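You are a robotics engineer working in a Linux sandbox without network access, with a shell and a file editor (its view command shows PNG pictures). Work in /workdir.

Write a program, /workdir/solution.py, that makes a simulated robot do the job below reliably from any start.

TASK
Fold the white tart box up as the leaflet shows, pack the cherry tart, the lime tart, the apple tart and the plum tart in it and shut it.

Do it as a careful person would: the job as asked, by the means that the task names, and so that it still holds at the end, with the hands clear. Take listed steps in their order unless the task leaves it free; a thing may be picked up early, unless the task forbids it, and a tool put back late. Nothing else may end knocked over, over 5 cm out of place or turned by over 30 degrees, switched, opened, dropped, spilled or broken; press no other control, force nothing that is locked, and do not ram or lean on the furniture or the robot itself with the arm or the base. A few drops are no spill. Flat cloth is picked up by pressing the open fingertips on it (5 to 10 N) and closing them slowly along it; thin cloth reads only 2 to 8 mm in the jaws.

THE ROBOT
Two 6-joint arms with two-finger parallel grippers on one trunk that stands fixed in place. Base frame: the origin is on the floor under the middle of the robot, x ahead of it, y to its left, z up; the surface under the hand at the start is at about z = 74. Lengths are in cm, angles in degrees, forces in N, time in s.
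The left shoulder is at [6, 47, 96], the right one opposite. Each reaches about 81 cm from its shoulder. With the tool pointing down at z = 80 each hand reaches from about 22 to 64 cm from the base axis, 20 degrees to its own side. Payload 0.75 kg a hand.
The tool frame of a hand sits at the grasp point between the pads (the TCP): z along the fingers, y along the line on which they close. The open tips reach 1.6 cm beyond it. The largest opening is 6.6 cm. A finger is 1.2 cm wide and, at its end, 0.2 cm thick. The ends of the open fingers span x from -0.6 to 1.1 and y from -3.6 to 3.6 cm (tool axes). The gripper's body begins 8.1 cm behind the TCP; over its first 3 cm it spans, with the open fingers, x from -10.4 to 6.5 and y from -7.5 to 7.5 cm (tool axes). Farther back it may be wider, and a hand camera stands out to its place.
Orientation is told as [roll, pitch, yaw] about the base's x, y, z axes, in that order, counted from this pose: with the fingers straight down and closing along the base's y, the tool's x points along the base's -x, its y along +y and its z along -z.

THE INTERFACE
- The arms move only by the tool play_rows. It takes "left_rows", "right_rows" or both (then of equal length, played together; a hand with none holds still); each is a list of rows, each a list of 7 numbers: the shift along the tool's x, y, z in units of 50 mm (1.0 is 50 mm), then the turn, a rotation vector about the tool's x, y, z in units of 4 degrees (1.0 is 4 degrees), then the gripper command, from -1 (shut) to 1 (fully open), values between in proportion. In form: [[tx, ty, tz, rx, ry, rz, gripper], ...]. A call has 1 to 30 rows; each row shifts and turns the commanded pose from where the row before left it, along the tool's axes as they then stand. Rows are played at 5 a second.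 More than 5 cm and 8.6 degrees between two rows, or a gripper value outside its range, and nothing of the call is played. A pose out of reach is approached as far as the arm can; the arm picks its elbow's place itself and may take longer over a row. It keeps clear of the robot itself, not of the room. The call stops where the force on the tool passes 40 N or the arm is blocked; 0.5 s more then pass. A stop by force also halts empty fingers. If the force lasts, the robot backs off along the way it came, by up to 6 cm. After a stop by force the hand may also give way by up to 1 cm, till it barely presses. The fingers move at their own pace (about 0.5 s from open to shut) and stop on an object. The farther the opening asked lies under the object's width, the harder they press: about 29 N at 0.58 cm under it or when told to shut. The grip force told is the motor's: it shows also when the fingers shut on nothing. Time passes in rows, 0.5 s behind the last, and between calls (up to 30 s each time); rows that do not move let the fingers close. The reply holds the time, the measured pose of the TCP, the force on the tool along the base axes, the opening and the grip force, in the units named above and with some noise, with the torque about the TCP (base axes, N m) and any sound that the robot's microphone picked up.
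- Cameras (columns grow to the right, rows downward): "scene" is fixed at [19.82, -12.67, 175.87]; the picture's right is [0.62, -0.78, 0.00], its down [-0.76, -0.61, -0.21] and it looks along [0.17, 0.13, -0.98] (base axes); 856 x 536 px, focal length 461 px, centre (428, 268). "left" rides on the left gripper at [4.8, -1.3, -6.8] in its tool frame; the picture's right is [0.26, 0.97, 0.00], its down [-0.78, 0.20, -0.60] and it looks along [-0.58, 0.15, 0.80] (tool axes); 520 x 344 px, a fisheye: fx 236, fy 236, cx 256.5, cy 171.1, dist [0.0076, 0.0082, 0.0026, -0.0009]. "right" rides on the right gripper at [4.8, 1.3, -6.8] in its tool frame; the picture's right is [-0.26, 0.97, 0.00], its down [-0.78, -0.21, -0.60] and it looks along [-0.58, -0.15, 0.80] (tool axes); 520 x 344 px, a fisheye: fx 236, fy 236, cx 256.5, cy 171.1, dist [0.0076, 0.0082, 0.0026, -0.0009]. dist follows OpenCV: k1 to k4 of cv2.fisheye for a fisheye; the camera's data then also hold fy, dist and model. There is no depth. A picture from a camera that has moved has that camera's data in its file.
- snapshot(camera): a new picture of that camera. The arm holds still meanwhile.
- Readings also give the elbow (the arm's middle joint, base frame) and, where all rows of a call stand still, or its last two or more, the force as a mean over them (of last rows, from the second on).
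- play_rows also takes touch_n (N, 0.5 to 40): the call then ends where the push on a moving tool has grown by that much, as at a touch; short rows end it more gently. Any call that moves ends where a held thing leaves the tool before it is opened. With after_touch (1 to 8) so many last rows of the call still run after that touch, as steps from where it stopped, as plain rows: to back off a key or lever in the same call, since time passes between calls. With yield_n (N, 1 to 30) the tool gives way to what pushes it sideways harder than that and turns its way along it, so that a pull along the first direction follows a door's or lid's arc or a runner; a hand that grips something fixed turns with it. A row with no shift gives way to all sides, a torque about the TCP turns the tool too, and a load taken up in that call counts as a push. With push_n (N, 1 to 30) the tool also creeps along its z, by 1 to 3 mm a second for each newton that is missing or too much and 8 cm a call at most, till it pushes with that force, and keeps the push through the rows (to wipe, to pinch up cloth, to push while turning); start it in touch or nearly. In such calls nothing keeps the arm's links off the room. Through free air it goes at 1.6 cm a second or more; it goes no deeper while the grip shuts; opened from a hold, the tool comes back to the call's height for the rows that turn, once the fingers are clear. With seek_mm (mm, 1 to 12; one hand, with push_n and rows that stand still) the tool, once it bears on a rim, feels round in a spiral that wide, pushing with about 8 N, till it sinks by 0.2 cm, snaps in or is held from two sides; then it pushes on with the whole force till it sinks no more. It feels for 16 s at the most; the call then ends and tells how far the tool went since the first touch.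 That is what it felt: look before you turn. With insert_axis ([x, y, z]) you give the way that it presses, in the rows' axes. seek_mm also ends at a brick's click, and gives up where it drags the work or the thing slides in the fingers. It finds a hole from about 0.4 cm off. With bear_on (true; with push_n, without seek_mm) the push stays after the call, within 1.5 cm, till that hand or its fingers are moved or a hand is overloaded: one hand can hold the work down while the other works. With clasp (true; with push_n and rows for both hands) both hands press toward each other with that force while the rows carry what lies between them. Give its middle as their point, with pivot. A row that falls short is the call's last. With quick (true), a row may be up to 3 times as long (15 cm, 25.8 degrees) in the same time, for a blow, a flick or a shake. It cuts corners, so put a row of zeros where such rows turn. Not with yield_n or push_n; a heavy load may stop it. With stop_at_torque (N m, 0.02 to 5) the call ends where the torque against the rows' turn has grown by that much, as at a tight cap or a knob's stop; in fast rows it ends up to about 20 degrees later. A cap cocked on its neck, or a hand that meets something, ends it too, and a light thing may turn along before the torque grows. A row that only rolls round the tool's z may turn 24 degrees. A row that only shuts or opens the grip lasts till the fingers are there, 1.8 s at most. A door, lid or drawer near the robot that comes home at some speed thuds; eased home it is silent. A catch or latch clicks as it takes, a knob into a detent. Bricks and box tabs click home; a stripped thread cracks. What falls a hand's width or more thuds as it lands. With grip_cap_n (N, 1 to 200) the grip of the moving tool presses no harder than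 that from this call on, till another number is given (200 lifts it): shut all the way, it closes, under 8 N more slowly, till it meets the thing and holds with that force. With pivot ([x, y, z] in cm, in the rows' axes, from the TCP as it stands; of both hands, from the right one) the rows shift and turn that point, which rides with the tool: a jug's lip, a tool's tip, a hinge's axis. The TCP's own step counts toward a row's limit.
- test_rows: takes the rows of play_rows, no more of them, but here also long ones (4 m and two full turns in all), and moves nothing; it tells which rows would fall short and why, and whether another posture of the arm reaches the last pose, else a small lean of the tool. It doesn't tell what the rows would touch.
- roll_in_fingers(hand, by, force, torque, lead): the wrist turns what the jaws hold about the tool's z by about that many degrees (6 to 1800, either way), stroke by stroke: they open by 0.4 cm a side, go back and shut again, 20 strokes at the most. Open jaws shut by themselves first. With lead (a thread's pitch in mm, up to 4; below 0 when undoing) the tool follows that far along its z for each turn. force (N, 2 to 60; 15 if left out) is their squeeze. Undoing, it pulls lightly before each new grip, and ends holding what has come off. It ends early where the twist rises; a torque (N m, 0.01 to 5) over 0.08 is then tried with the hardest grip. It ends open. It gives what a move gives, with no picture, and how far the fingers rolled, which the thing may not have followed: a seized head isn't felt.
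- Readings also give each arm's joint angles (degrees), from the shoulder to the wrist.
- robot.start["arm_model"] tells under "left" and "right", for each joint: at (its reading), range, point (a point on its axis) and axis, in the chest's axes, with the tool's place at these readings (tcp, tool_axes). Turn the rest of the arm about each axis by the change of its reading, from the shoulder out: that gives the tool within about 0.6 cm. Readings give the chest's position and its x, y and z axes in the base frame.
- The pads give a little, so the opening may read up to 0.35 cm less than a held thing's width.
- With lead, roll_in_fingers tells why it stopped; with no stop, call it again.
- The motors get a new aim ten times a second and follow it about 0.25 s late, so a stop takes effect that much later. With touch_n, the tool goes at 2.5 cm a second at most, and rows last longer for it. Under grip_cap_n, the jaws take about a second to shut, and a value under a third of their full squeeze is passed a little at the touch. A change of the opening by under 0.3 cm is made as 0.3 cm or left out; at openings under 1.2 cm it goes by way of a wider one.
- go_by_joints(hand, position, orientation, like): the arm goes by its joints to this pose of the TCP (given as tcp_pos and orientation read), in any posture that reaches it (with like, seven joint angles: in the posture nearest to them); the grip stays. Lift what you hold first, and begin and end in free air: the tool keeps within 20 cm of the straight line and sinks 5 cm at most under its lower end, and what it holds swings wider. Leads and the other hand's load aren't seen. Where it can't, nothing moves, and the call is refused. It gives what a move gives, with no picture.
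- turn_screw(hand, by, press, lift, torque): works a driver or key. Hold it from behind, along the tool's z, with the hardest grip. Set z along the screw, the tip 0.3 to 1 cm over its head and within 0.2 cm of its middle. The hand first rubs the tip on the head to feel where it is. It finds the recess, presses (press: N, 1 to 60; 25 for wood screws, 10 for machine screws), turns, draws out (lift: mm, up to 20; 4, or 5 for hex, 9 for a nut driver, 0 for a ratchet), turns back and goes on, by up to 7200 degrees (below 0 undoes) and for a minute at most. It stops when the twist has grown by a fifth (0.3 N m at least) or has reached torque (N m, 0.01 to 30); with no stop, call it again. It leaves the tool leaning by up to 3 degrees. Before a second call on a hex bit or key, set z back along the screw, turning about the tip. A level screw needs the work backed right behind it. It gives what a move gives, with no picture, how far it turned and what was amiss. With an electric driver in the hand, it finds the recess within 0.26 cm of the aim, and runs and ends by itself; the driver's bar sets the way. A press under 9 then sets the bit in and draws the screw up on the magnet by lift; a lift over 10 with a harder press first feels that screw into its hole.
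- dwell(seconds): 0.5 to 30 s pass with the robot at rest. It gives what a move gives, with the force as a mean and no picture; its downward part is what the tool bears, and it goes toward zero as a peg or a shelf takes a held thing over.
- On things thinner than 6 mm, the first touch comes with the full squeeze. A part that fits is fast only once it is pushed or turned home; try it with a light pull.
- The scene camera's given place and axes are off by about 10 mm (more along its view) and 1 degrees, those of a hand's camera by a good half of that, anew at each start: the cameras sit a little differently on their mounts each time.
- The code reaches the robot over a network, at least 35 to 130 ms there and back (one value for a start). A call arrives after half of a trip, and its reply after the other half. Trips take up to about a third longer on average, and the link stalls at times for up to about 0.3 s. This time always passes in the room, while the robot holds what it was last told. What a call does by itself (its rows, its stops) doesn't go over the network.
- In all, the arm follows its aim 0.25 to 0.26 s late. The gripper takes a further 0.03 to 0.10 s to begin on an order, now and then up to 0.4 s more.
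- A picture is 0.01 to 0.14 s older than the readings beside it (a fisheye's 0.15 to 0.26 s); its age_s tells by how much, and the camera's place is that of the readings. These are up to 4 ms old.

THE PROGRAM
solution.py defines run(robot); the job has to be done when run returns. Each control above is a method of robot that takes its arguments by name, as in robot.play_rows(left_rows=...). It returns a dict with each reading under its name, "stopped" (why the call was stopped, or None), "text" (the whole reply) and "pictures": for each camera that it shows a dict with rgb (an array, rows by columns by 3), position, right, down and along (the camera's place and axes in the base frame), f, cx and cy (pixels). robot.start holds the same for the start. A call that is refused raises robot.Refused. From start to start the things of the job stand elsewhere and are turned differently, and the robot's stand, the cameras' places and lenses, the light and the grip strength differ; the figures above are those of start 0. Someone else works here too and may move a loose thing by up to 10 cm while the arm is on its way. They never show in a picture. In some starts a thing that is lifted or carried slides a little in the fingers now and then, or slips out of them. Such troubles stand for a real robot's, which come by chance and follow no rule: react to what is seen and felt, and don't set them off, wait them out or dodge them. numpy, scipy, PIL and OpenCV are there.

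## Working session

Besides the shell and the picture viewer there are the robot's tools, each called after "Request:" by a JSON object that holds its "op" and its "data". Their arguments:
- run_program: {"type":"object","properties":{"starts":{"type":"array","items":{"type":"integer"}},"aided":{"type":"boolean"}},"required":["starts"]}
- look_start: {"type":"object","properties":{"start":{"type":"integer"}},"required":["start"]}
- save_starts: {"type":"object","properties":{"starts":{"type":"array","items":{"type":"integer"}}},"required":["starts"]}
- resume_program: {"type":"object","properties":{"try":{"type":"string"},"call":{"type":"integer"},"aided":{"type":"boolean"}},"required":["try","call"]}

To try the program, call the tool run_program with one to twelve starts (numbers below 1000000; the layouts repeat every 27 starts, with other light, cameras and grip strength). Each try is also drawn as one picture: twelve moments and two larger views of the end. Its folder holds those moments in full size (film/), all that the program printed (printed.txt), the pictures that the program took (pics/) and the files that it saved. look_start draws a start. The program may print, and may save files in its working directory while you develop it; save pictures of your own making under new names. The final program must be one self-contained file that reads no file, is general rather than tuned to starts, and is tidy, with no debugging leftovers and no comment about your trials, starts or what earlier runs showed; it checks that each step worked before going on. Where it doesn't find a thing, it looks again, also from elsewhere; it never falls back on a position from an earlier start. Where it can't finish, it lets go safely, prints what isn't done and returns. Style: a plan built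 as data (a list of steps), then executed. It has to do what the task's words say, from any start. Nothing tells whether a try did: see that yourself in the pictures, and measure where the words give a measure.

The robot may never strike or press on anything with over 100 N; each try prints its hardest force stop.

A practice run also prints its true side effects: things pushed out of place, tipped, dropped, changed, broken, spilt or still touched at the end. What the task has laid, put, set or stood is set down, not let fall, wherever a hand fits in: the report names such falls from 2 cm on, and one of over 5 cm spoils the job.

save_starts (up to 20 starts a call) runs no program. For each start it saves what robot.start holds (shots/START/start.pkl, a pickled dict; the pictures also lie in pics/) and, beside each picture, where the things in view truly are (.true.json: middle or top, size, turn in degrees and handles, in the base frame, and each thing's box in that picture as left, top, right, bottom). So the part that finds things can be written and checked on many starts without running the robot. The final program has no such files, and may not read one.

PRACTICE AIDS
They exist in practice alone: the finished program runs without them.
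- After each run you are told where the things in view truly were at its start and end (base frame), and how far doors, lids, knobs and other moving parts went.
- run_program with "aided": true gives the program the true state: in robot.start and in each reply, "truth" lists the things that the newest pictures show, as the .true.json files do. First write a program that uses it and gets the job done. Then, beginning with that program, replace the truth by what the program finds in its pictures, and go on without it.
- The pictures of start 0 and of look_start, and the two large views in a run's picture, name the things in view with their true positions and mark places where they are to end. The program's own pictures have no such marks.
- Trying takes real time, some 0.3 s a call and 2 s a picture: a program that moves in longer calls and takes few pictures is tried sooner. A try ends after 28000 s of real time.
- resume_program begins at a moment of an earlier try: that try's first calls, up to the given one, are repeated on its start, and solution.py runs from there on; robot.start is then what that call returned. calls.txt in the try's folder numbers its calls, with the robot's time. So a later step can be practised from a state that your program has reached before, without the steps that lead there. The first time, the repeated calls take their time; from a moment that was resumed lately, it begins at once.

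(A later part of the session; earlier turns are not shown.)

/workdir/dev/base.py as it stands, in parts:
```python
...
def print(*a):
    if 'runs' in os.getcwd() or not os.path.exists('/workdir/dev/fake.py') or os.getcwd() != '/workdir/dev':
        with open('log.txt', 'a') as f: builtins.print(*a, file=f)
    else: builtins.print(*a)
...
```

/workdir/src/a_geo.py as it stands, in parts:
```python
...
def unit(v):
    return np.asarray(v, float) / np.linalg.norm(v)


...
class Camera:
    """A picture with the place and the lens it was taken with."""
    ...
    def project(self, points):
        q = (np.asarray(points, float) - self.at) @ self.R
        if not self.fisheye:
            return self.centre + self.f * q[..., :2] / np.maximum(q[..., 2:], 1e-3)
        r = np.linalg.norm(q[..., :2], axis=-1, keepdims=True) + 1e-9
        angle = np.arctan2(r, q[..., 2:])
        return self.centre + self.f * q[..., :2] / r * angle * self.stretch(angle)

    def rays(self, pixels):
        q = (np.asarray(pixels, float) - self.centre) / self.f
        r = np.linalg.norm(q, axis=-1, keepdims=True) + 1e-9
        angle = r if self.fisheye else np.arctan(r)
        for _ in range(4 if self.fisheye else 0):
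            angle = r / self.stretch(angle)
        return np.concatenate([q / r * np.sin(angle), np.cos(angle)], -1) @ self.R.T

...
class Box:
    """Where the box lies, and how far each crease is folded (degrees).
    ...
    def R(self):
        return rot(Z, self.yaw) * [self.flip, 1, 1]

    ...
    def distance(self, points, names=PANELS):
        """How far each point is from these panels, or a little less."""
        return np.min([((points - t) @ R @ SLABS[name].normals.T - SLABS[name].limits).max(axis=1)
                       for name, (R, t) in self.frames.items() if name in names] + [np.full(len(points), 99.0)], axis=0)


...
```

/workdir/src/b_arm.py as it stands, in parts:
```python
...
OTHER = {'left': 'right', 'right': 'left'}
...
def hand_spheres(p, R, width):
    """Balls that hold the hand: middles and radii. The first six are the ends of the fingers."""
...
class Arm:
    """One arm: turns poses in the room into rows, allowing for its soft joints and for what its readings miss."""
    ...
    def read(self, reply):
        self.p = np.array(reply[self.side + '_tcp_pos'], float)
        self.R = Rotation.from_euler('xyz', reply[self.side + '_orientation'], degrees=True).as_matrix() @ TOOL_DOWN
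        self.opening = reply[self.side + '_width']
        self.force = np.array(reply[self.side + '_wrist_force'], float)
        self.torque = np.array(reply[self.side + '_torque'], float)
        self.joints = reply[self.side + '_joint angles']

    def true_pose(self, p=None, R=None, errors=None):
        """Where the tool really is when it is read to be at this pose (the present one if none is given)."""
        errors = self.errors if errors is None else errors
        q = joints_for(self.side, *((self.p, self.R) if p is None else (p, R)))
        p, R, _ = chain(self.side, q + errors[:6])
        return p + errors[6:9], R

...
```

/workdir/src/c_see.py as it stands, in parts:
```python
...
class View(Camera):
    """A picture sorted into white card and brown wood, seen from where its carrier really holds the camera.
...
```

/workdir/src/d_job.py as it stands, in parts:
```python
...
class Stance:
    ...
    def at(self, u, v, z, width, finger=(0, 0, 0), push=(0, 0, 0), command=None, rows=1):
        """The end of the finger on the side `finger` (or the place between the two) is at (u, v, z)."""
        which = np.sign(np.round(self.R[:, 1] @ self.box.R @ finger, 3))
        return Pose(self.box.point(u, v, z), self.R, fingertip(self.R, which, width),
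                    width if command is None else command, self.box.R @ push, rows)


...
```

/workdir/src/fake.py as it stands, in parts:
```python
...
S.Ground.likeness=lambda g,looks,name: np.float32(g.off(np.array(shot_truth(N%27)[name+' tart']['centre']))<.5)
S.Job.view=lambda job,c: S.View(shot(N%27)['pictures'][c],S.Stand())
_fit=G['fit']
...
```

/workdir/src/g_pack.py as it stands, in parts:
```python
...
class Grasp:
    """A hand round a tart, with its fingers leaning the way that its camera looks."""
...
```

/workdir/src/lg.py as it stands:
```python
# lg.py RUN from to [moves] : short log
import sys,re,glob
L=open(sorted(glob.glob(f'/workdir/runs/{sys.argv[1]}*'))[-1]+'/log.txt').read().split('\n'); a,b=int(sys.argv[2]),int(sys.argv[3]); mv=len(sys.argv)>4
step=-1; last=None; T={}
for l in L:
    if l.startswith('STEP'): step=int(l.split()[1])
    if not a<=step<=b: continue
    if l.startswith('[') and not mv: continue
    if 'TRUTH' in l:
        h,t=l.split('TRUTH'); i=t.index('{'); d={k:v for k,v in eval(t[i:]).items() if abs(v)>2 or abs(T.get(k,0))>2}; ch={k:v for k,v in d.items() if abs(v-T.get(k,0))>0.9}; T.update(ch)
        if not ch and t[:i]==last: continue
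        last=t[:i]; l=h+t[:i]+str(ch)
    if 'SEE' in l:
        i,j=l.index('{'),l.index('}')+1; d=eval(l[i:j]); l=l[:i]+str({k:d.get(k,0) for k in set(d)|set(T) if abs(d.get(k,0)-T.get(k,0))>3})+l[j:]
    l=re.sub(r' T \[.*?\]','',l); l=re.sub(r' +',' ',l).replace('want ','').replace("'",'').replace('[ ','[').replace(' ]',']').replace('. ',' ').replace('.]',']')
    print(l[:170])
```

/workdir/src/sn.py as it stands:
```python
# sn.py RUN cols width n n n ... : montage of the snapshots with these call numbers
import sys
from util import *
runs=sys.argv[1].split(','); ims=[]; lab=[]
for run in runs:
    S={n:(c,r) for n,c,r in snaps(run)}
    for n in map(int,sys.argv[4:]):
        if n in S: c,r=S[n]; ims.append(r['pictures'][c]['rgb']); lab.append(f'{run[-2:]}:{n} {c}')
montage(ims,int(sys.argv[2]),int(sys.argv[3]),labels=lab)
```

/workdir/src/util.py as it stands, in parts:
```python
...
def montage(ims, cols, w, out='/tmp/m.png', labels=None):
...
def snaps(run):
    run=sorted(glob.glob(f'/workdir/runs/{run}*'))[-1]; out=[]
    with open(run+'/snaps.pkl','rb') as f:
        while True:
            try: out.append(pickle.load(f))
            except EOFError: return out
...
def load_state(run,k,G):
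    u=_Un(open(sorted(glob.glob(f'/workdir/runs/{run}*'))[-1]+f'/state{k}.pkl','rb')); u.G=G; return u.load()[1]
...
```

```bash
cd /workdir/src && python3 lg.py 059 18 19 1 | cut -c1-170 | head -48; echo; echo ======; python3 lg.py 056 0 99 1 | cut -c1-170 | tail -62
```

```text
STEP 18 after call 467 t=736 review []
[468] t=739 l [-2 10.34 14.74] off [-0.12 0.04 0.18] r [-0.1 0.1 0.4] F [-6 5 0] w 6.56 gf 0.1
[468] t=739 r [-2 -10.34 14.74] off [-0.06 0.23 0.32] r [0.2 -0.1 0.1] F [-6 -6 0] w 6.59 gf 0.0
 [469] left ([47.1, 3.5, 74.1], -1.0, 0) {front: 89.5, rim: 80.8, inner: 98.3, side-: 88.8, wing-: 89.7, front ear+: 89.6, front ear-: 89.6, back ear+: 73.6, back ear-: 9
 SEE [47.07 3.36 -0.16] {rim: 90.1, back ear+: 88.3, inner: 90.0, side+: 88.7, wing+: 93.9, flap: 50.0} 0.82
STEP 19 after call 470 t=739 shut_lid []
[471] t=742 l [-2 16.82 14.85] off [-0 0 0.02] r [0.2 0.2 0.1] F [8 -3 -1] w 6.56 gf 0.2
[471] t=742 r [-10.58 -23.5 20.74] off [-0.02 0.14 0.09] r [0.1 -0 0.1] F [4 4 1] w 6.59 gf 0.0
 [472] left ([47.1, 3.5, 74.1], -1.0, 0) {flap: 50.1}
 SEE [47 3.19 -0.19] {rim: 90.0, back ear+: 88.3, inner: 90.0, side+: 88.9, wing+: 94.2} 0.8
[474] t=745 l [-3 7.4 9.45] off [-0.25 -0.01 0.24] r [0.2 0 0.1] F [-6 6 -0] w 2.96 gf 0.0
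[474] t=745 r [-3 -19 2.8] off [-0.08 0.05 0.18] r [-0 0.1 0.2] F [-1 -1 2] w 2.99 gf 0.2
[475] t=751 l [-10.52 6.54 11] off [-0.34 -0.28 -0.03] r [0.2 0.4 -0.1] F [-0 1 -3] w 2.96 gf 0.1
[475] t=751 r [-10.42 -20.3 11] off [0.06 0.08 0.08] r [-0.3 0.1 -0.2] F [0 0 -4] w 2.99 gf 0.1
 [476] left ([39.6, 2.1, 74.1], 1.0, 0) {}
 SEE [39.56 2.02 1.73] {rim: 90.0, back ear+: 88.2, inner: 90.0, side+: 88.4, wing+: 94.1} 0.83
[478] t=756 l [1.95 8.11 8.92] off [-0.08 0.02 0.08] r [0.3 -0 0] F [2 -1 2] w 0.0 gf 25.9
[478] t=756 r [-7.65 -23.17 8.67] off [-0.14 0.11 0.07] r [-0.3 0.4 -0] F [4 2 -3] w 2.99 gf 0.1
[479] t=757 l [1.5 6.8 5.2] off [-0.2 0.05 0.31] r [0.3 -0.4 -0.9] F [-3 2 20] w 0.0 gf 25.5
[480] t=759 r [-7.65 -22.75 1.86] off [-0.15 0.18 0.05] r [-0.1 0.2 0.2] F [-2 -1 3] w 2.99 gf 0.1
[481] t=765 r [-7.65 -11.55 14.45] off [0.36 -0.4 0.05] r [-0.4 0.2 -0.9] F [-5 -10 -2] w 0.22 gf 14.6
 [482] left ([40.0, 1.8, 75.7], 1.0, 11) {front: 90.6, rim: 87.4, inner: 92.2, lid: 55.5, side+: 89.0, wing-: 91.5, front ear+: 90.7, front ear-: 90.6}
[483] t=769 r [-7.65 -18.37 12.04] off [0.06 0.18 0.09] r [-0.2 0 -0.3] F [1 -1 -4] w 2.52 gf 0.0
 [484] left ([39.8, 1.8, 74.6], 1.0, 3) {front: 89.4, lid: 19.5, wing-: 89.6, front ear+: 89.6, front ear-: 89.6}
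[485] t=770 l [1.5 8 9] off [-0.2 -0.09 -0.03] r [0.3 0.4 -0.1] F [4 -3 -5] w 0.0 gf 25.9
[486] t=774 l [-2 16.82 14.85] off [-0.04 0.03 0.27] r [-0.1 0 -0.1] F [5 -3 -2] w 6.59 gf 0.0
[486] t=774 r [-10.58 -23.5 20.74] off [0.02 0.07 0.19] r [0.3 0.1 -0.1] F [4 3 -1] w 6.6 gf 0.1
 [487] left ([39.8, 2.1, 74.1], 1.0, 0) {lid: 17.0}
 SEE [39.67 1.83 1.28] {lid: 13.4, back ear+: 88.1, wing+: 94.8} 0.64
[489] t=778 l [1.95 8.11 8.92] off [-0.23 -0.01 0.08] r [0.1 0.1 -0] F [-6 3 2] w 0.0 gf 25.2
[489] t=778 r [-7.65 -20.9 11.8] off [-0.16 0.04 -0.12] r [-0.4 0.4 0] F [-1 0 2] w 3.0 gf 0.1
[490] t=780 l [1.5 6.8 5.2] off [-0.4 0.12 0.21] r [0.6 -0.3 -1] F [-5 2 20] w 0.0 gf 25.3
[491] t=781 r [-7.65 -22 5.07] off [-0.09 0.16 0.05] r [-0.1 0.3 0.1] F [0 1 4] w 3.0 gf 0.0
[492] t=787 r [-7.65 -11.55 14.45] off [0.36 -0.35 -0.05] r [-0.6 0.3 -0.6] F [-4 -9 -2] w 0.22 gf 13.7
 [493] left ([40.1, 1.8, 75.4], 1.0, 9) {front: 90.6, rim: 89.5, inner: 90.0, lid: 57.3, wing-: 91.1, front ear+: 90.8}
[494] t=792 r [-7.65 -18.37 12.04] off [0.12 0.1 0.07] r [0 -0.2 -0.3] F [1 -1 -3] w 2.52 gf 0.2
 [495] left ([40.0, 1.9, 74.3], 0.0, 1) {front: 89.4, lid: 21.2, wing-: 89.7, front ear+: 89.6}
[496] t=793 l [1.5 8 9] off [-0.21 -0.05 0.02] r [-0.1 0.2 -0] F [5 -3 -4] w 0.0 gf 25.2
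[497] t=797 l [-2 16.82 14.85] off [-0.07 -0.06 0.25] r [-0.2 0.1 -0.1] F [6 -4 -1] w 6.56 gf 0.1
[497] t=797 r [-10.58 -23.5 20.74] off [0.1 0.05 0.15] r [0 0 -0.1] F [4 2 -1] w 6.6 gf 0.0
 [498] left ([40.0, 1.9, 74.1], 0.0, 0) {}
 SEE [39.79 1.67 0.78] {back: 6.6, lid: 13.0, back ear+: 88.1, wing+: 94.9} 0.62
[500] t=801 l [1.95 8.11 8.92] off [-0.25 0 0.2] r [0.1 0.3 0] F [-6 3 3] w 0.0 gf 24.1
[500] t=801 r [-1.05 -30.79 5.49] off [-0.19 0.1 -0.13] r [-0.1 0.2 -0.1] F [-1 1 2] w 0.0 gf 19.0
[501] t=803 l [1.5 6.8 5.2] off [-0.37 0.08 0.19] r [0.6 -0.3 -1] F [-5 2 19] w 0.0 gf 23.9
[502] t=809 r [-1.5 -5.25 10.63] off [1.01 -0.65 0.36] r [0.1 -0.2 -1.3] F [-4 -10 8] w 6.38 gf 0.1
 [503] left ([40.0, 1.9, 74.1], 0.0, 0) {front: 90.5, back: 39.9, lid: 107.8, wing+: 128.8, wing-: 114.6, front ear+: 90.8}
[504] t=811 r [-1.5 -2.96 8.31] off [1.09 -0.5 0.44] r [0.5 0.1 -1.4] F [-4 -7 6] w 6.41 gf 0.8

======
[298] t=532 r [-3.55 -21 0.3] off [-0.15 -0.21 0.09] r [-0.4 -0.4 1.3] F [-9 -4 28] w 1.62 gf 0.1
 [299] left ([39.7, 0.4, 74.2], -6.0, 0) {wing-: 157.1}
[300] t=536 r [-3.55 -21 8] off [-0.14 0.07 -0.01] r [0.1 0.2 0.3] F [4 4 -2] w 6.6 gf 0.0
[301] t=537 r [-9.65 -21 10.5] off [-0.03 -0.13 0.05] r [0.1 -0.1 0.1] F [3 4 -2] w 6.6 gf 0.0
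 [302] right ([40.2, 0.5, 74.2], -6.0, 0) {wing-: 87.0}
[303] t=539 r [1.35 -21 10.5] off [-0.15 -0.12 0.02] r [0.1 -0.4 -0.1] F [-3 -4 -0] w 6.6 gf 0.1
 SEE [40.34 0.64 -6.08] {inner: 87.7, front: 88.4, front ear+: 90.0, rim: 91.9, front ear-: 93.5} 0.91
 stroke -1 0 32
[306] t=542 r [-3.81 -21 0.27] off [-0.46 -0.31 0.09] r [-0.4 0.2 -0.1] F [-1 -2 25] w 6.6 gf 0.1
[307] t=545 r [-3.02 -21 0.3] off [-0.13 -0.19 0.03] r [-0.9 -0.4 1.3] F [-9 -6 20] w 3.21 gf 0.0
[308] t=549 r [-3.02 -21 0.3] off [-0.14 -0.23 0.04] r [-0.6 -0.3 1.5] F [-7 -3 28] w 1.53 gf 0.0
 [309] left ([40.2, 0.5, 74.2], -6.0, 0) {wing-: 162.2}
[310] t=553 r [-3.02 -21 8] off [-0.16 0.23 -0.14] r [0.3 0.2 0.2] F [4 3 -2] w 6.6 gf 0.1
[311] t=554 r [-9.65 -21 10.5] off [-0.17 0.23 0.1] r [-0.1 0.2 0.3] F [3 4 -1] w 6.6 gf 0.0
 [312] right ([40.7, 0.7, 74.2], -6.0, 0) {wing-: 93.1}
[313] t=556 r [1.35 -21 10.5] off [0.04 0.04 0.38] r [0.3 -0.2 -0.1] F [-4 -4 0] w 6.6 gf 0.0
 SEE [40.9 0.78 -6.21] {inner: 87.7, front: 88.6, front ear+: 90.0, rim: 91.9, front ear-: 93.5} 0.91
STEP 16 after call 315 t=556 peek []
[316] t=559 l [-2 10.34 14.74] off [-0.15 0.18 -0.06] r [-0.1 -0.1 0.4] F [-7 5 0] w 6.6 gf 0.0
[316] t=559 r [-2 -10.34 14.74] off [-0.48 0.26 0.16] r [0.1 0 0.1] F [-3 -5 0] w 6.6 gf 0.1
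 [317] left ([40.7, 0.7, 74.2], -6.0, 0) {front: 89.4, rim: 91.3, inner: 87.9, front ear-: 89.6}
 SEE [40.87 0.89 -5.96] {front ear+: 90.0, front ear-: 93.5} 0.87
STEP 17 after call 319 t=559 shut_lid []
[320] t=563 l [1.95 8.11 8.92] off [0.03 0.07 -0.01] r [0.2 -0.1 -0.2] F [1 -0 2] w 0.0 gf 23.1
[320] t=563 r [-7.65 -23.18 8.66] off [-0.07 0.09 -0.12] r [-0 0.3 0.3] F [4 2 -3] w 3.0 gf 0.0
[321] t=565 l [1.5 6.8 5.2] off [-0.08 0.05 0.17] r [0.4 -0.6 -1.2] F [-5 1 23] w 0.0 gf 22.8
[321] t=565 r [-7.65 -22.75 1.85] off [0.05 -0.02 -0.24] r [-0.2 0.2 0.1] F [-2 -1 4] w 3.0 gf 0.1
[322] t=571 r [-7.65 -11.55 14.45] off [0.11 0.01 0.12] r [0.9 -0.1 0.1] F [-2 -6 -2] w 0.21 gf 14.4
 [323] left ([40.8, 0.6, 74.6], -7.0, 3) {front: 90.5, rim: 93.9, inner: 86.5, lid: 11.6, wing-: 89.8}
[324] t=575 r [-7.65 -18.37 12.04] off [-0.13 -0.16 0.33] r [0.3 0.1 0.1] F [-0 -0 -4] w 2.52 gf 0.0
 [325] left ([40.8, 0.5, 74.2], -7.0, 0) {front: 89.5, lid: -1.2}
[326] t=579 r [-1.5 -31.22 6.77] off [-0.29 0.07 -0.05] r [-0.2 0.6 0.2] F [0 1 2] w 0.0 gf 16.6
[328] t=586 r [-1.5 -5.25 10.63] off [0.13 -0.1 0.06] r [-0 -0 -0.2] F [-3 -6 3] w 6.39 gf 0.1
 [329] left ([40.8, 0.6, 74.2], -7.0, 0) {back: 90.6, lid: 28.8}
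[330] t=588 r [-1.5 -3.91 9.59] off [0.13 -0.05 -0.01] r [0.1 0.2 -0.3] F [1 -2 -2] w 6.39 gf 0.1
 [331] left ([40.8, 0.6, 74.1], -7.0, 0) {lid: 45.5}
[332] t=589 r [-1.5 -2.96 8.31] off [0.17 -0.03 0.12] r [0.3 0.5 -0.6] F [-3 -5 3] w 6.39 gf 0.2
 [333] left ([40.8, 0.6, 74.1], -7.0, 0) {lid: 60.3}
[334] t=593 l [1.5 7.89 15.02] off [0.05 -0.1 0.05] r [-0.1 -0.1 -0.1] F [-8 7 -1] w 3.09 gf 0.1
 [335] left ([40.7, 0.8, 74.1], -7.0, 0) {}
[336] t=595 l [1.5 7.89 10.52] off [0.08 -0.05 0.3] r [0.1 -0.4 -0.1] F [2 -2 2] w 3.12 gf 0.3
 [337] right ([40.7, 0.7, 74.1], -7.0, 0) {lid: 64.7}
[338] t=598 l [1.5 6.04 8.41] off [0.46 0.73 -0.09] r [0.5 -0.3 0.4] F [1 1 4] w 2.43 gf 0.8
 [339] right ([40.8, 0.7, 74.1], -8.0, 0) {lid: 71.3, flap: 93.7}
[340] t=601 l [1.5 6.53 5.87] off [0.27 0.38 -0.06] r [-0.2 -0.2 0.2] F [4 -0 3] w 2.55 gf 0.6
[340] t=601 r [-1.5 -2.5 7.24] off [-0.1 -0.07 -0.12] r [-0.3 0.1 0.1] F [-3 -6 2] w 6.39 gf 0.7
 [341] right ([40.8, 0.6, 74.1], -8.0, 0) {back: 86.7, lid: 83.6, flap: 92.1, back ear+: 89.4, back ear-: 89.6}
[342] t=602 r [-1.5 -2.31 6.51] off [-0.16 0 0.02] r [-0.1 0.2 0] F [-3 -6 2] w 6.39 gf 0.0
 [343] right ([40.8, 0.7, 74.1], -8.0, 0) {}
[344] t=604 l [1.95 7.12 7.83] off [-0.11 -0.09 -0.35] r [-0.1 0.2 0] F [6 -2 -3] w 2.52 gf 0.2
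 [345] left ([40.5, 0.8, 74.1], -8.0, 0) {}
[346] t=606 r [-1.5 -2.2 5.35] off [-0.14 0.14 0.27] r [0.6 0 0.3] F [-5 -6 3] w 6.39 gf 0.4
 [347] left ([40.6, 0.8, 74.1], -8.0, 0) {lid: 91.7, flap: 87.9}
[348] t=609 l [1.5 6 5.4] off [-0.54 0.15 -0.58] r [0.8 0.4 -0.7] F [1 1 14] w 0.0 gf 23.9
 [349] right ([40.6, 0.9, 74.1], -7.0, 0) {rim: 92.8, lid: 94.9, flap: 84.7}
[350] t=612 l [1.5 6 12] off [-0.25 -0.17 -0.43] r [0.1 0.3 -0.2] F [-1 0 -3] w 0.0 gf 23.9
[350] t=612 r [-1.5 -4 12] off [-0.11 -0.13 -0.14] r [-0.5 0.1 0.1] F [4 6 -1] w 6.39 gf 0.1
 [351] right ([40.6, 0.9, 74.1], -7.0, 0) {back: 87.7}
STEP 18 after call 351 t=612 wait []
 [353] scene None {}
STEP 19 after call 355 t=633
```

```bash
cd /workdir/src && cat > t31.py <<'E'
from h_lid import *
from util import *
fold={'front':89.5,'rim':81,'inner':98,'side+':89,'side-':89,**{f'{e} ear{s}':92 for e in('front','back') for s in '+-'}}
for box,side,look,lean,goal in ((Box(40,2.1,-1,fold),'left',-46,0,(36.7,5.1)),(Box(39.8,2.6,-1,fold),'right',44,0,(36.66,-1.6)),(Box(39.8,2.6,-1,fold),'left',-46,5,(43.36,4.99)),(Box(40,2.7,-1,fold),'right',44,5,(43.2,-1.65))):
    for w in (4.6,6.2):
        pose=Grasp(side,look,lean).at(np.array(goal),0.2)
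        m,r=hand_spheres(pose.p,pose.R,w)
        print(w,{n:round(float((box.distance(m,[n])-r).min()),2) for n in ('inner','side+','side-','back ear+','back ear-')})
E
python3 t31.py; python3 sn.py 059 3 520 288 298 303 334 344 346 ; ls ../runs/059_start16/film | head -20
```

```text
4.6 {'inner': 0.35, 'side+': 4.0, 'side-': 0.56, 'back ear+': 4.38, 'back ear-': 4.85}
6.2 {'inner': 0.36, 'side+': 4.0, 'side-': 0.47, 'back ear+': 4.38, 'back ear-': 4.85}
4.6 {'inner': 3.84, 'side+': 4.01, 'side-': 0.84, 'back ear+': 1.89, 'back ear-': 0.49}
6.2 {'inner': 3.84, 'side+': 4.01, 'side-': 0.47, 'back ear+': 1.3, 'back ear-': 0.97}
4.6 {'inner': 0.47, 'side+': 0.76, 'side-': 5.18, 'back ear+': 5.01, 'back ear-': 5.56}
6.2 {'inner': 0.38, 'side+': 0.49, 'side-': 5.18, 'back ear+': 4.99, 'back ear-': 5.02}
4.6 {'inner': 4.55, 'side+': 1.0, 'side-': 4.94, 'back ear+': -0.52, 'back ear-': 3.7}
6.2 {'inner': 4.55, 'side+': 0.48, 'side-': 4.94, 'back ear+': -0.94, 'back ear-': 3.82}
(1560, 688)
00_0s.png
01_40s.png
02_76s.png
03_113s.png
04_167s.png
05_238s.png
06_371s.png
07_517s.png
08_676s.png
09_792s.png
10_851s.png
11_880s.png
```

View /tmp/m.png

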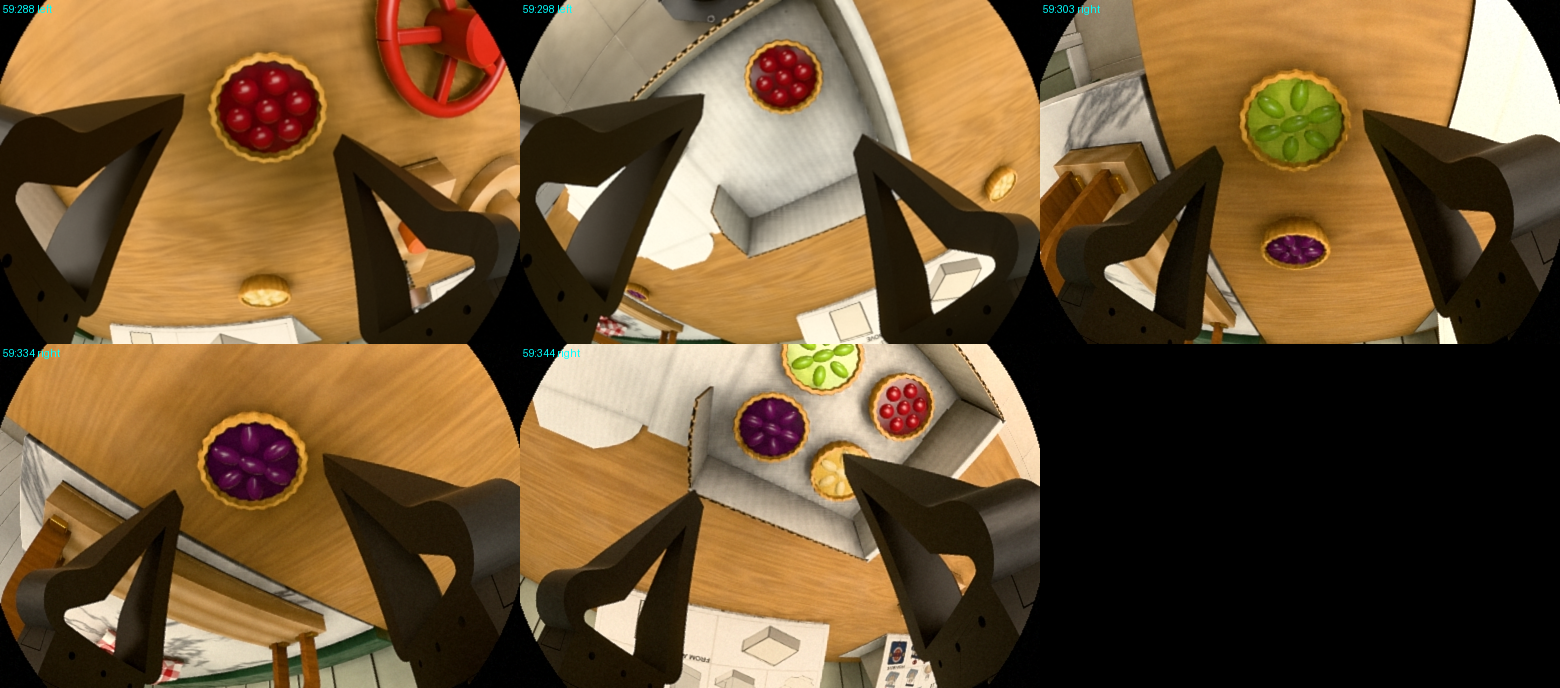

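```bash
cd /workdir/src && cat > t32.py <<'E'
from h_lid import *
from util import *
S={n:(c,r) for n,c,r in snaps('059')}
print([(n,c,r[c+'_width']) for n,(c,r) in S.items() if c=='left'])
ims=[]
for n in (288,476,484):
    im=S[n][1]['pictures']['left']['rgb'].astype(float); im=np.uint8(255*(im/255)**0.55)
    im=cv2.resize(im,None,fx=2,fy=2,interpolation=cv2.INTER_CUBIC)
    for x in range(0,1040,100): cv2.line(im,(x,0),(x,688),(0,255,255),1); cv2.putText(im,str(x//2),(x+2,12),0,.4,(255,0,0))
    for y in range(0,688,100): cv2.line(im,(0,y),(1040,y),(0,255,255),1); cv2.putText(im,str(y//2),(2,y+12),0,.4,(255,0,0))
    ims.append(im)
montage(ims[:2],2,1040)
E
python3 t32.py
```

```text
[(248, 'left', 6.58), (277, 'left', 6.6), (280, 'left', 6.6), (284, 'left', 6.6), (288, 'left', 6.6), (298, 'left', 6.6), (316, 'left', 6.6), (319, 'left', 6.6), (329, 'left', 6.56), (347, 'left', 6.56), (354, 'left', 6.56), (357, 'left', 6.56), (363, 'left', 6.56), (366, 'left', 6.56), (372, 'left', 6.56), (377, 'left', 6.56), (380, 'left', 6.56), (386, 'left', 6.56), (389, 'left', 6.56), (395, 'left', 6.56), (398, 'left', 6.56), (400, 'left', 6.56), (406, 'left', 6.56), (409, 'left', 6.56), (411, 'left', 6.56), (417, 'left', 6.56), (420, 'left', 2.96), (427, 'left', 6.56), (430, 'left', 6.56), (436, 'left', 6.56), (439, 'left', 6.56), (445, 'left', 6.56), (448, 'left', 6.56), (450, 'left', 6.56), (456, 'left', 6.56), (459, 'left', 6.56), (461, 'left', 6.56), (467, 'left', 6.56), (469, 'left', 6.56), (472, 'left', 6.56), (476, 'left', 2.96), (482, 'left', 0.0), (484, 'left', 0.0), (487, 'left', 6.59), (493, 'left', 0.0), (495, 'left', 0.0), (498, 'left', 6.56), (503, 'left', 0.0), (505, 'left', 0.0), (507, 'left', 3.1), (519, 'left', 2.5), (521, 'left', 2.5), (527, 'left', 6.59), (535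, 'left', 6.59), (543, 'left', 6.59), (551, 'left', 6.59)]
(2080, 688)
```

View /tmp/m.png

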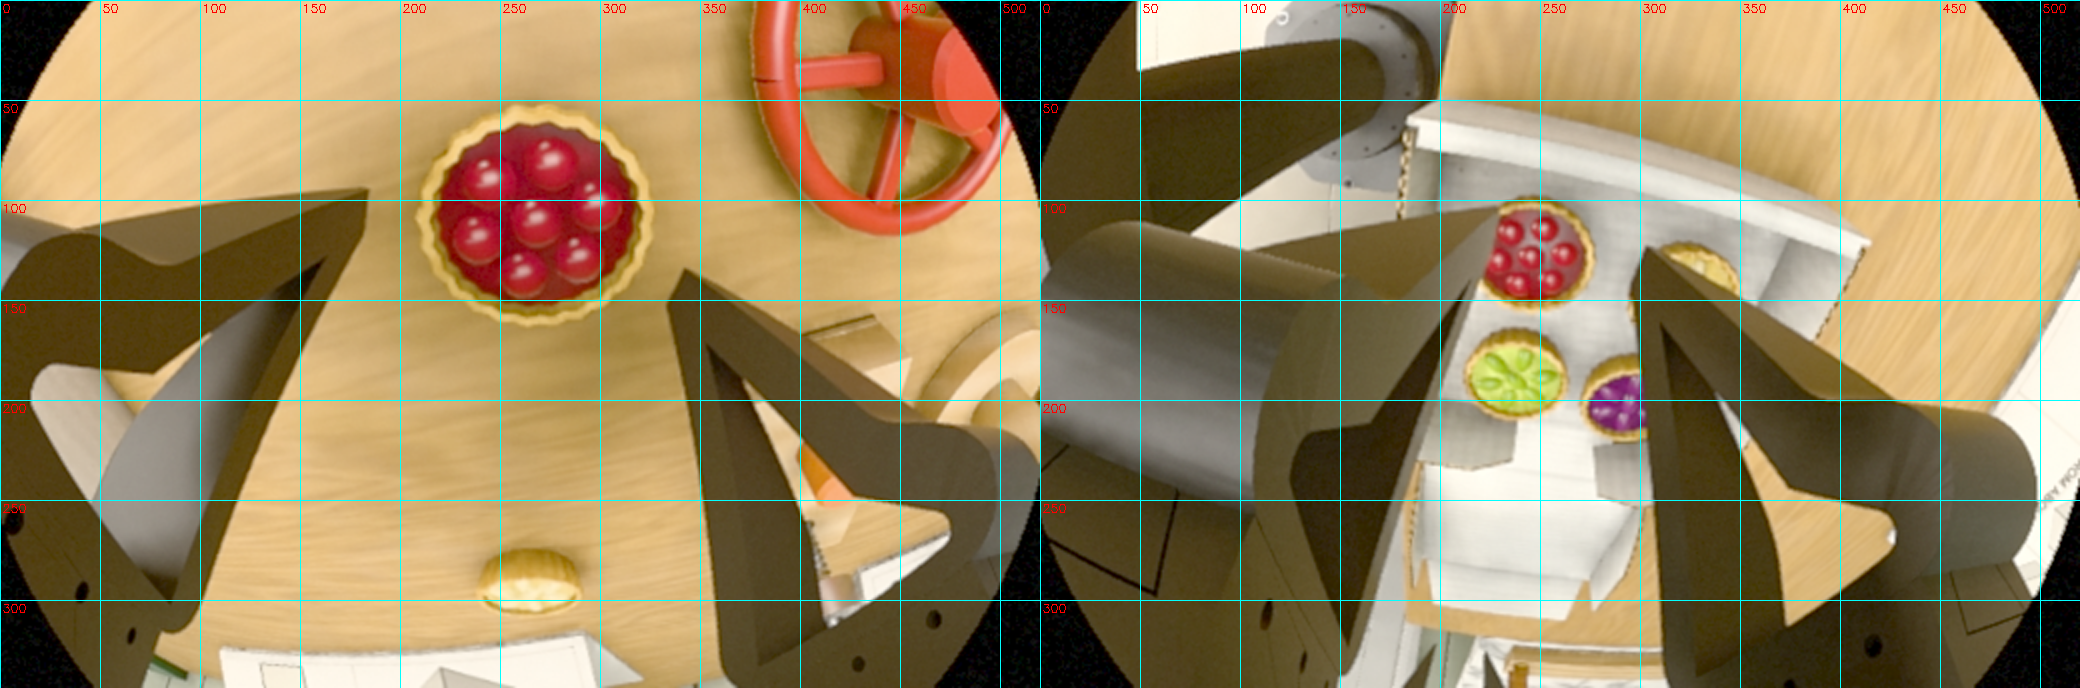

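```bash
cd /workdir/src && cat > t33.py <<'E'
from h_lid import *
from util import *
S={n:(c,r) for n,c,r in snaps('059')}
def ray(n,px,s):
    r=S[n][1]; cam=Camera(r['pictures']['left']); a=Arm('left',r)
    return a.R.T@(cam.at-a.p)-[0,s*r['left_width']/2,0], a.R.T@cam.rays(np.array(px,float))
for name,s,a,b in (('tip',1,(342,134),(303,123)),('tip2',1,(333,152),(295,140)),('bend',1,(428,210),(385,198)),('hole in',1,(352,171),(310,160)),('hole bend',1,(427,248),(374,243)),('screw',1,(467,310),(416,323)),('hole base',1,(416,313),(373,313)),('hole far',1,(475,267),(428,268)),
   ('Ltip',-1,(184,94),(228,103)),('Lbend',-1,(82,132),(172,150)),('Lknee',-1,(42,117),(148,139)),('Lholebend',-1,(77,186),(164,211)),('Lscrew',-1,(41,296),(113,307))):
    (o1,d1),(o2,d2)=ray(288,a,s),ray(476,b,s)
    t=np.linalg.lstsq(np.c_[d1,-d2],o2-o1,rcond=None)[0]; print(name,(o1+t[0]*d1+o2+t[1]*d2)/2, np.linalg.norm(o1+t[0]*d1-o2-t[1]*d2).round(2))
E
python3 t33.py
```

```text
tip [1.35 0.06 1.94] 0.1
tip2 [ 0.51 -0.03  1.81] 0.0
bend [ 2.    1.17 -2.98] 0.0
hole in [0.71 0.26 0.2 ] 0.06
hole bend [ 1.79  0.39 -4.25] 0.03
screw [ 2.01  0.47 -6.07] 0.02
hole base [-0.14  1.54 -5.12] 0.13
hole far [ 2.59  0.52 -5.38] 0.01
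Ltip [ 1.37 -0.1   1.96] 0.06
Lbend [ 2.53 -0.68 -3.61] 0.04
Lknee [ 3.2  -0.78 -4.42] 0.07
Lholebend [ 1.68 -0.63 -4.15] 0.08
Lscrew [-0.13 -1.42 -5.67] 0.34
```

```bash
cd /workdir/src && cat > t34.py <<'E'
from h_lid import *
from util import *
job=load_state('059',10,globals())
S={n:(c,r) for n,c,r in snaps('059')}
out=[]
for n,(c,r) in S.items():
    if c=='scene': continue
    for a in job.arms.arm.values(): a.read(r)
    v=View(r['pictures'][c],job.arms[c]); p,R=job.arms[OTHER[c]].true_pose(); q=p-3*R[:,2]
    px=v.project(q); d=np.linalg.norm(q-v.at)
    if d<26 and 40<px[0]<480 and 30<px[1]<314: out.append((n,c,round(d),(R.T@unit(v.at-q)).round(1),r[OTHER[c]+'_width']))
for o in out: print(o)
E
python3 t34.py
```

```text
(261, 'right', 18, array([ 0.5, -0.9, -0.1]), 0.81)
(268, 'right', 15, array([ 0.8, -0.5, -0.4]), 0.96)
(270, 'right', 15, array([ 0.8, -0.5, -0.3]), 0.93)
(272, 'right', 15, array([ 0.8, -0.5, -0.3]), 0.93)
(503, 'left', 25, array([0.1, 0.5, 0.8]), 6.38)
(505, 'left', 22, array([0.1, 0.8, 0.5]), 6.41)
(514, 'right', 19, array([ 0.4, -0.7,  0.6]), 2.5)
(516, 'right', 19, array([ 0.4, -0.7,  0.5]), 2.51)
```

```bash
cd /workdir/src && cat > t35.py <<'E'
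from h_lid import *
from util import *
job=load_state('059',10,globals())
S={n:(c,r) for n,c,r in snaps('059')}
ims=[]
for n in (261,268,514,505):
    c,r=S[n]
    for a in job.arms.arm.values(): a.read(r)
    v=View(r['pictures'][c],job.arms[c]); p,R=job.arms[OTHER[c]].true_pose(); w=r[OTHER[c]+'_width']
    im=np.uint8(255*(v.rgb/255)**0.5); k=4; im=cv2.resize(im,None,fx=k,fy=k,interpolation=cv2.INTER_CUBIC)
    s=np.sign((v.at-p)@R[:,1])
    for z in (1.6,0,-1.5,-3,-4.5,-6):
        for x in (-2,-1,0,1,2,3):
            for y,col in ((0,(255,0,0)),(1.5,(0,255,0))):
                if y and x not in (-2,2): continue
                px=v.project(p+R@[x,s*(w/2+y),z]); cv2.circle(im,tuple(int(t) for t in (px+.5)*k),3 if x else 5,col,-1)
    cx,cy=(v.project(p-3*R[:,2])*k).astype(int); x0,y0=max(cx-400,0),max(cy-350,0); ims.append(im[y0:y0+700,x0:x0+800])
montage(ims,2,800)
E
python3 t35.py
```

```text
(1600, 1968)
```

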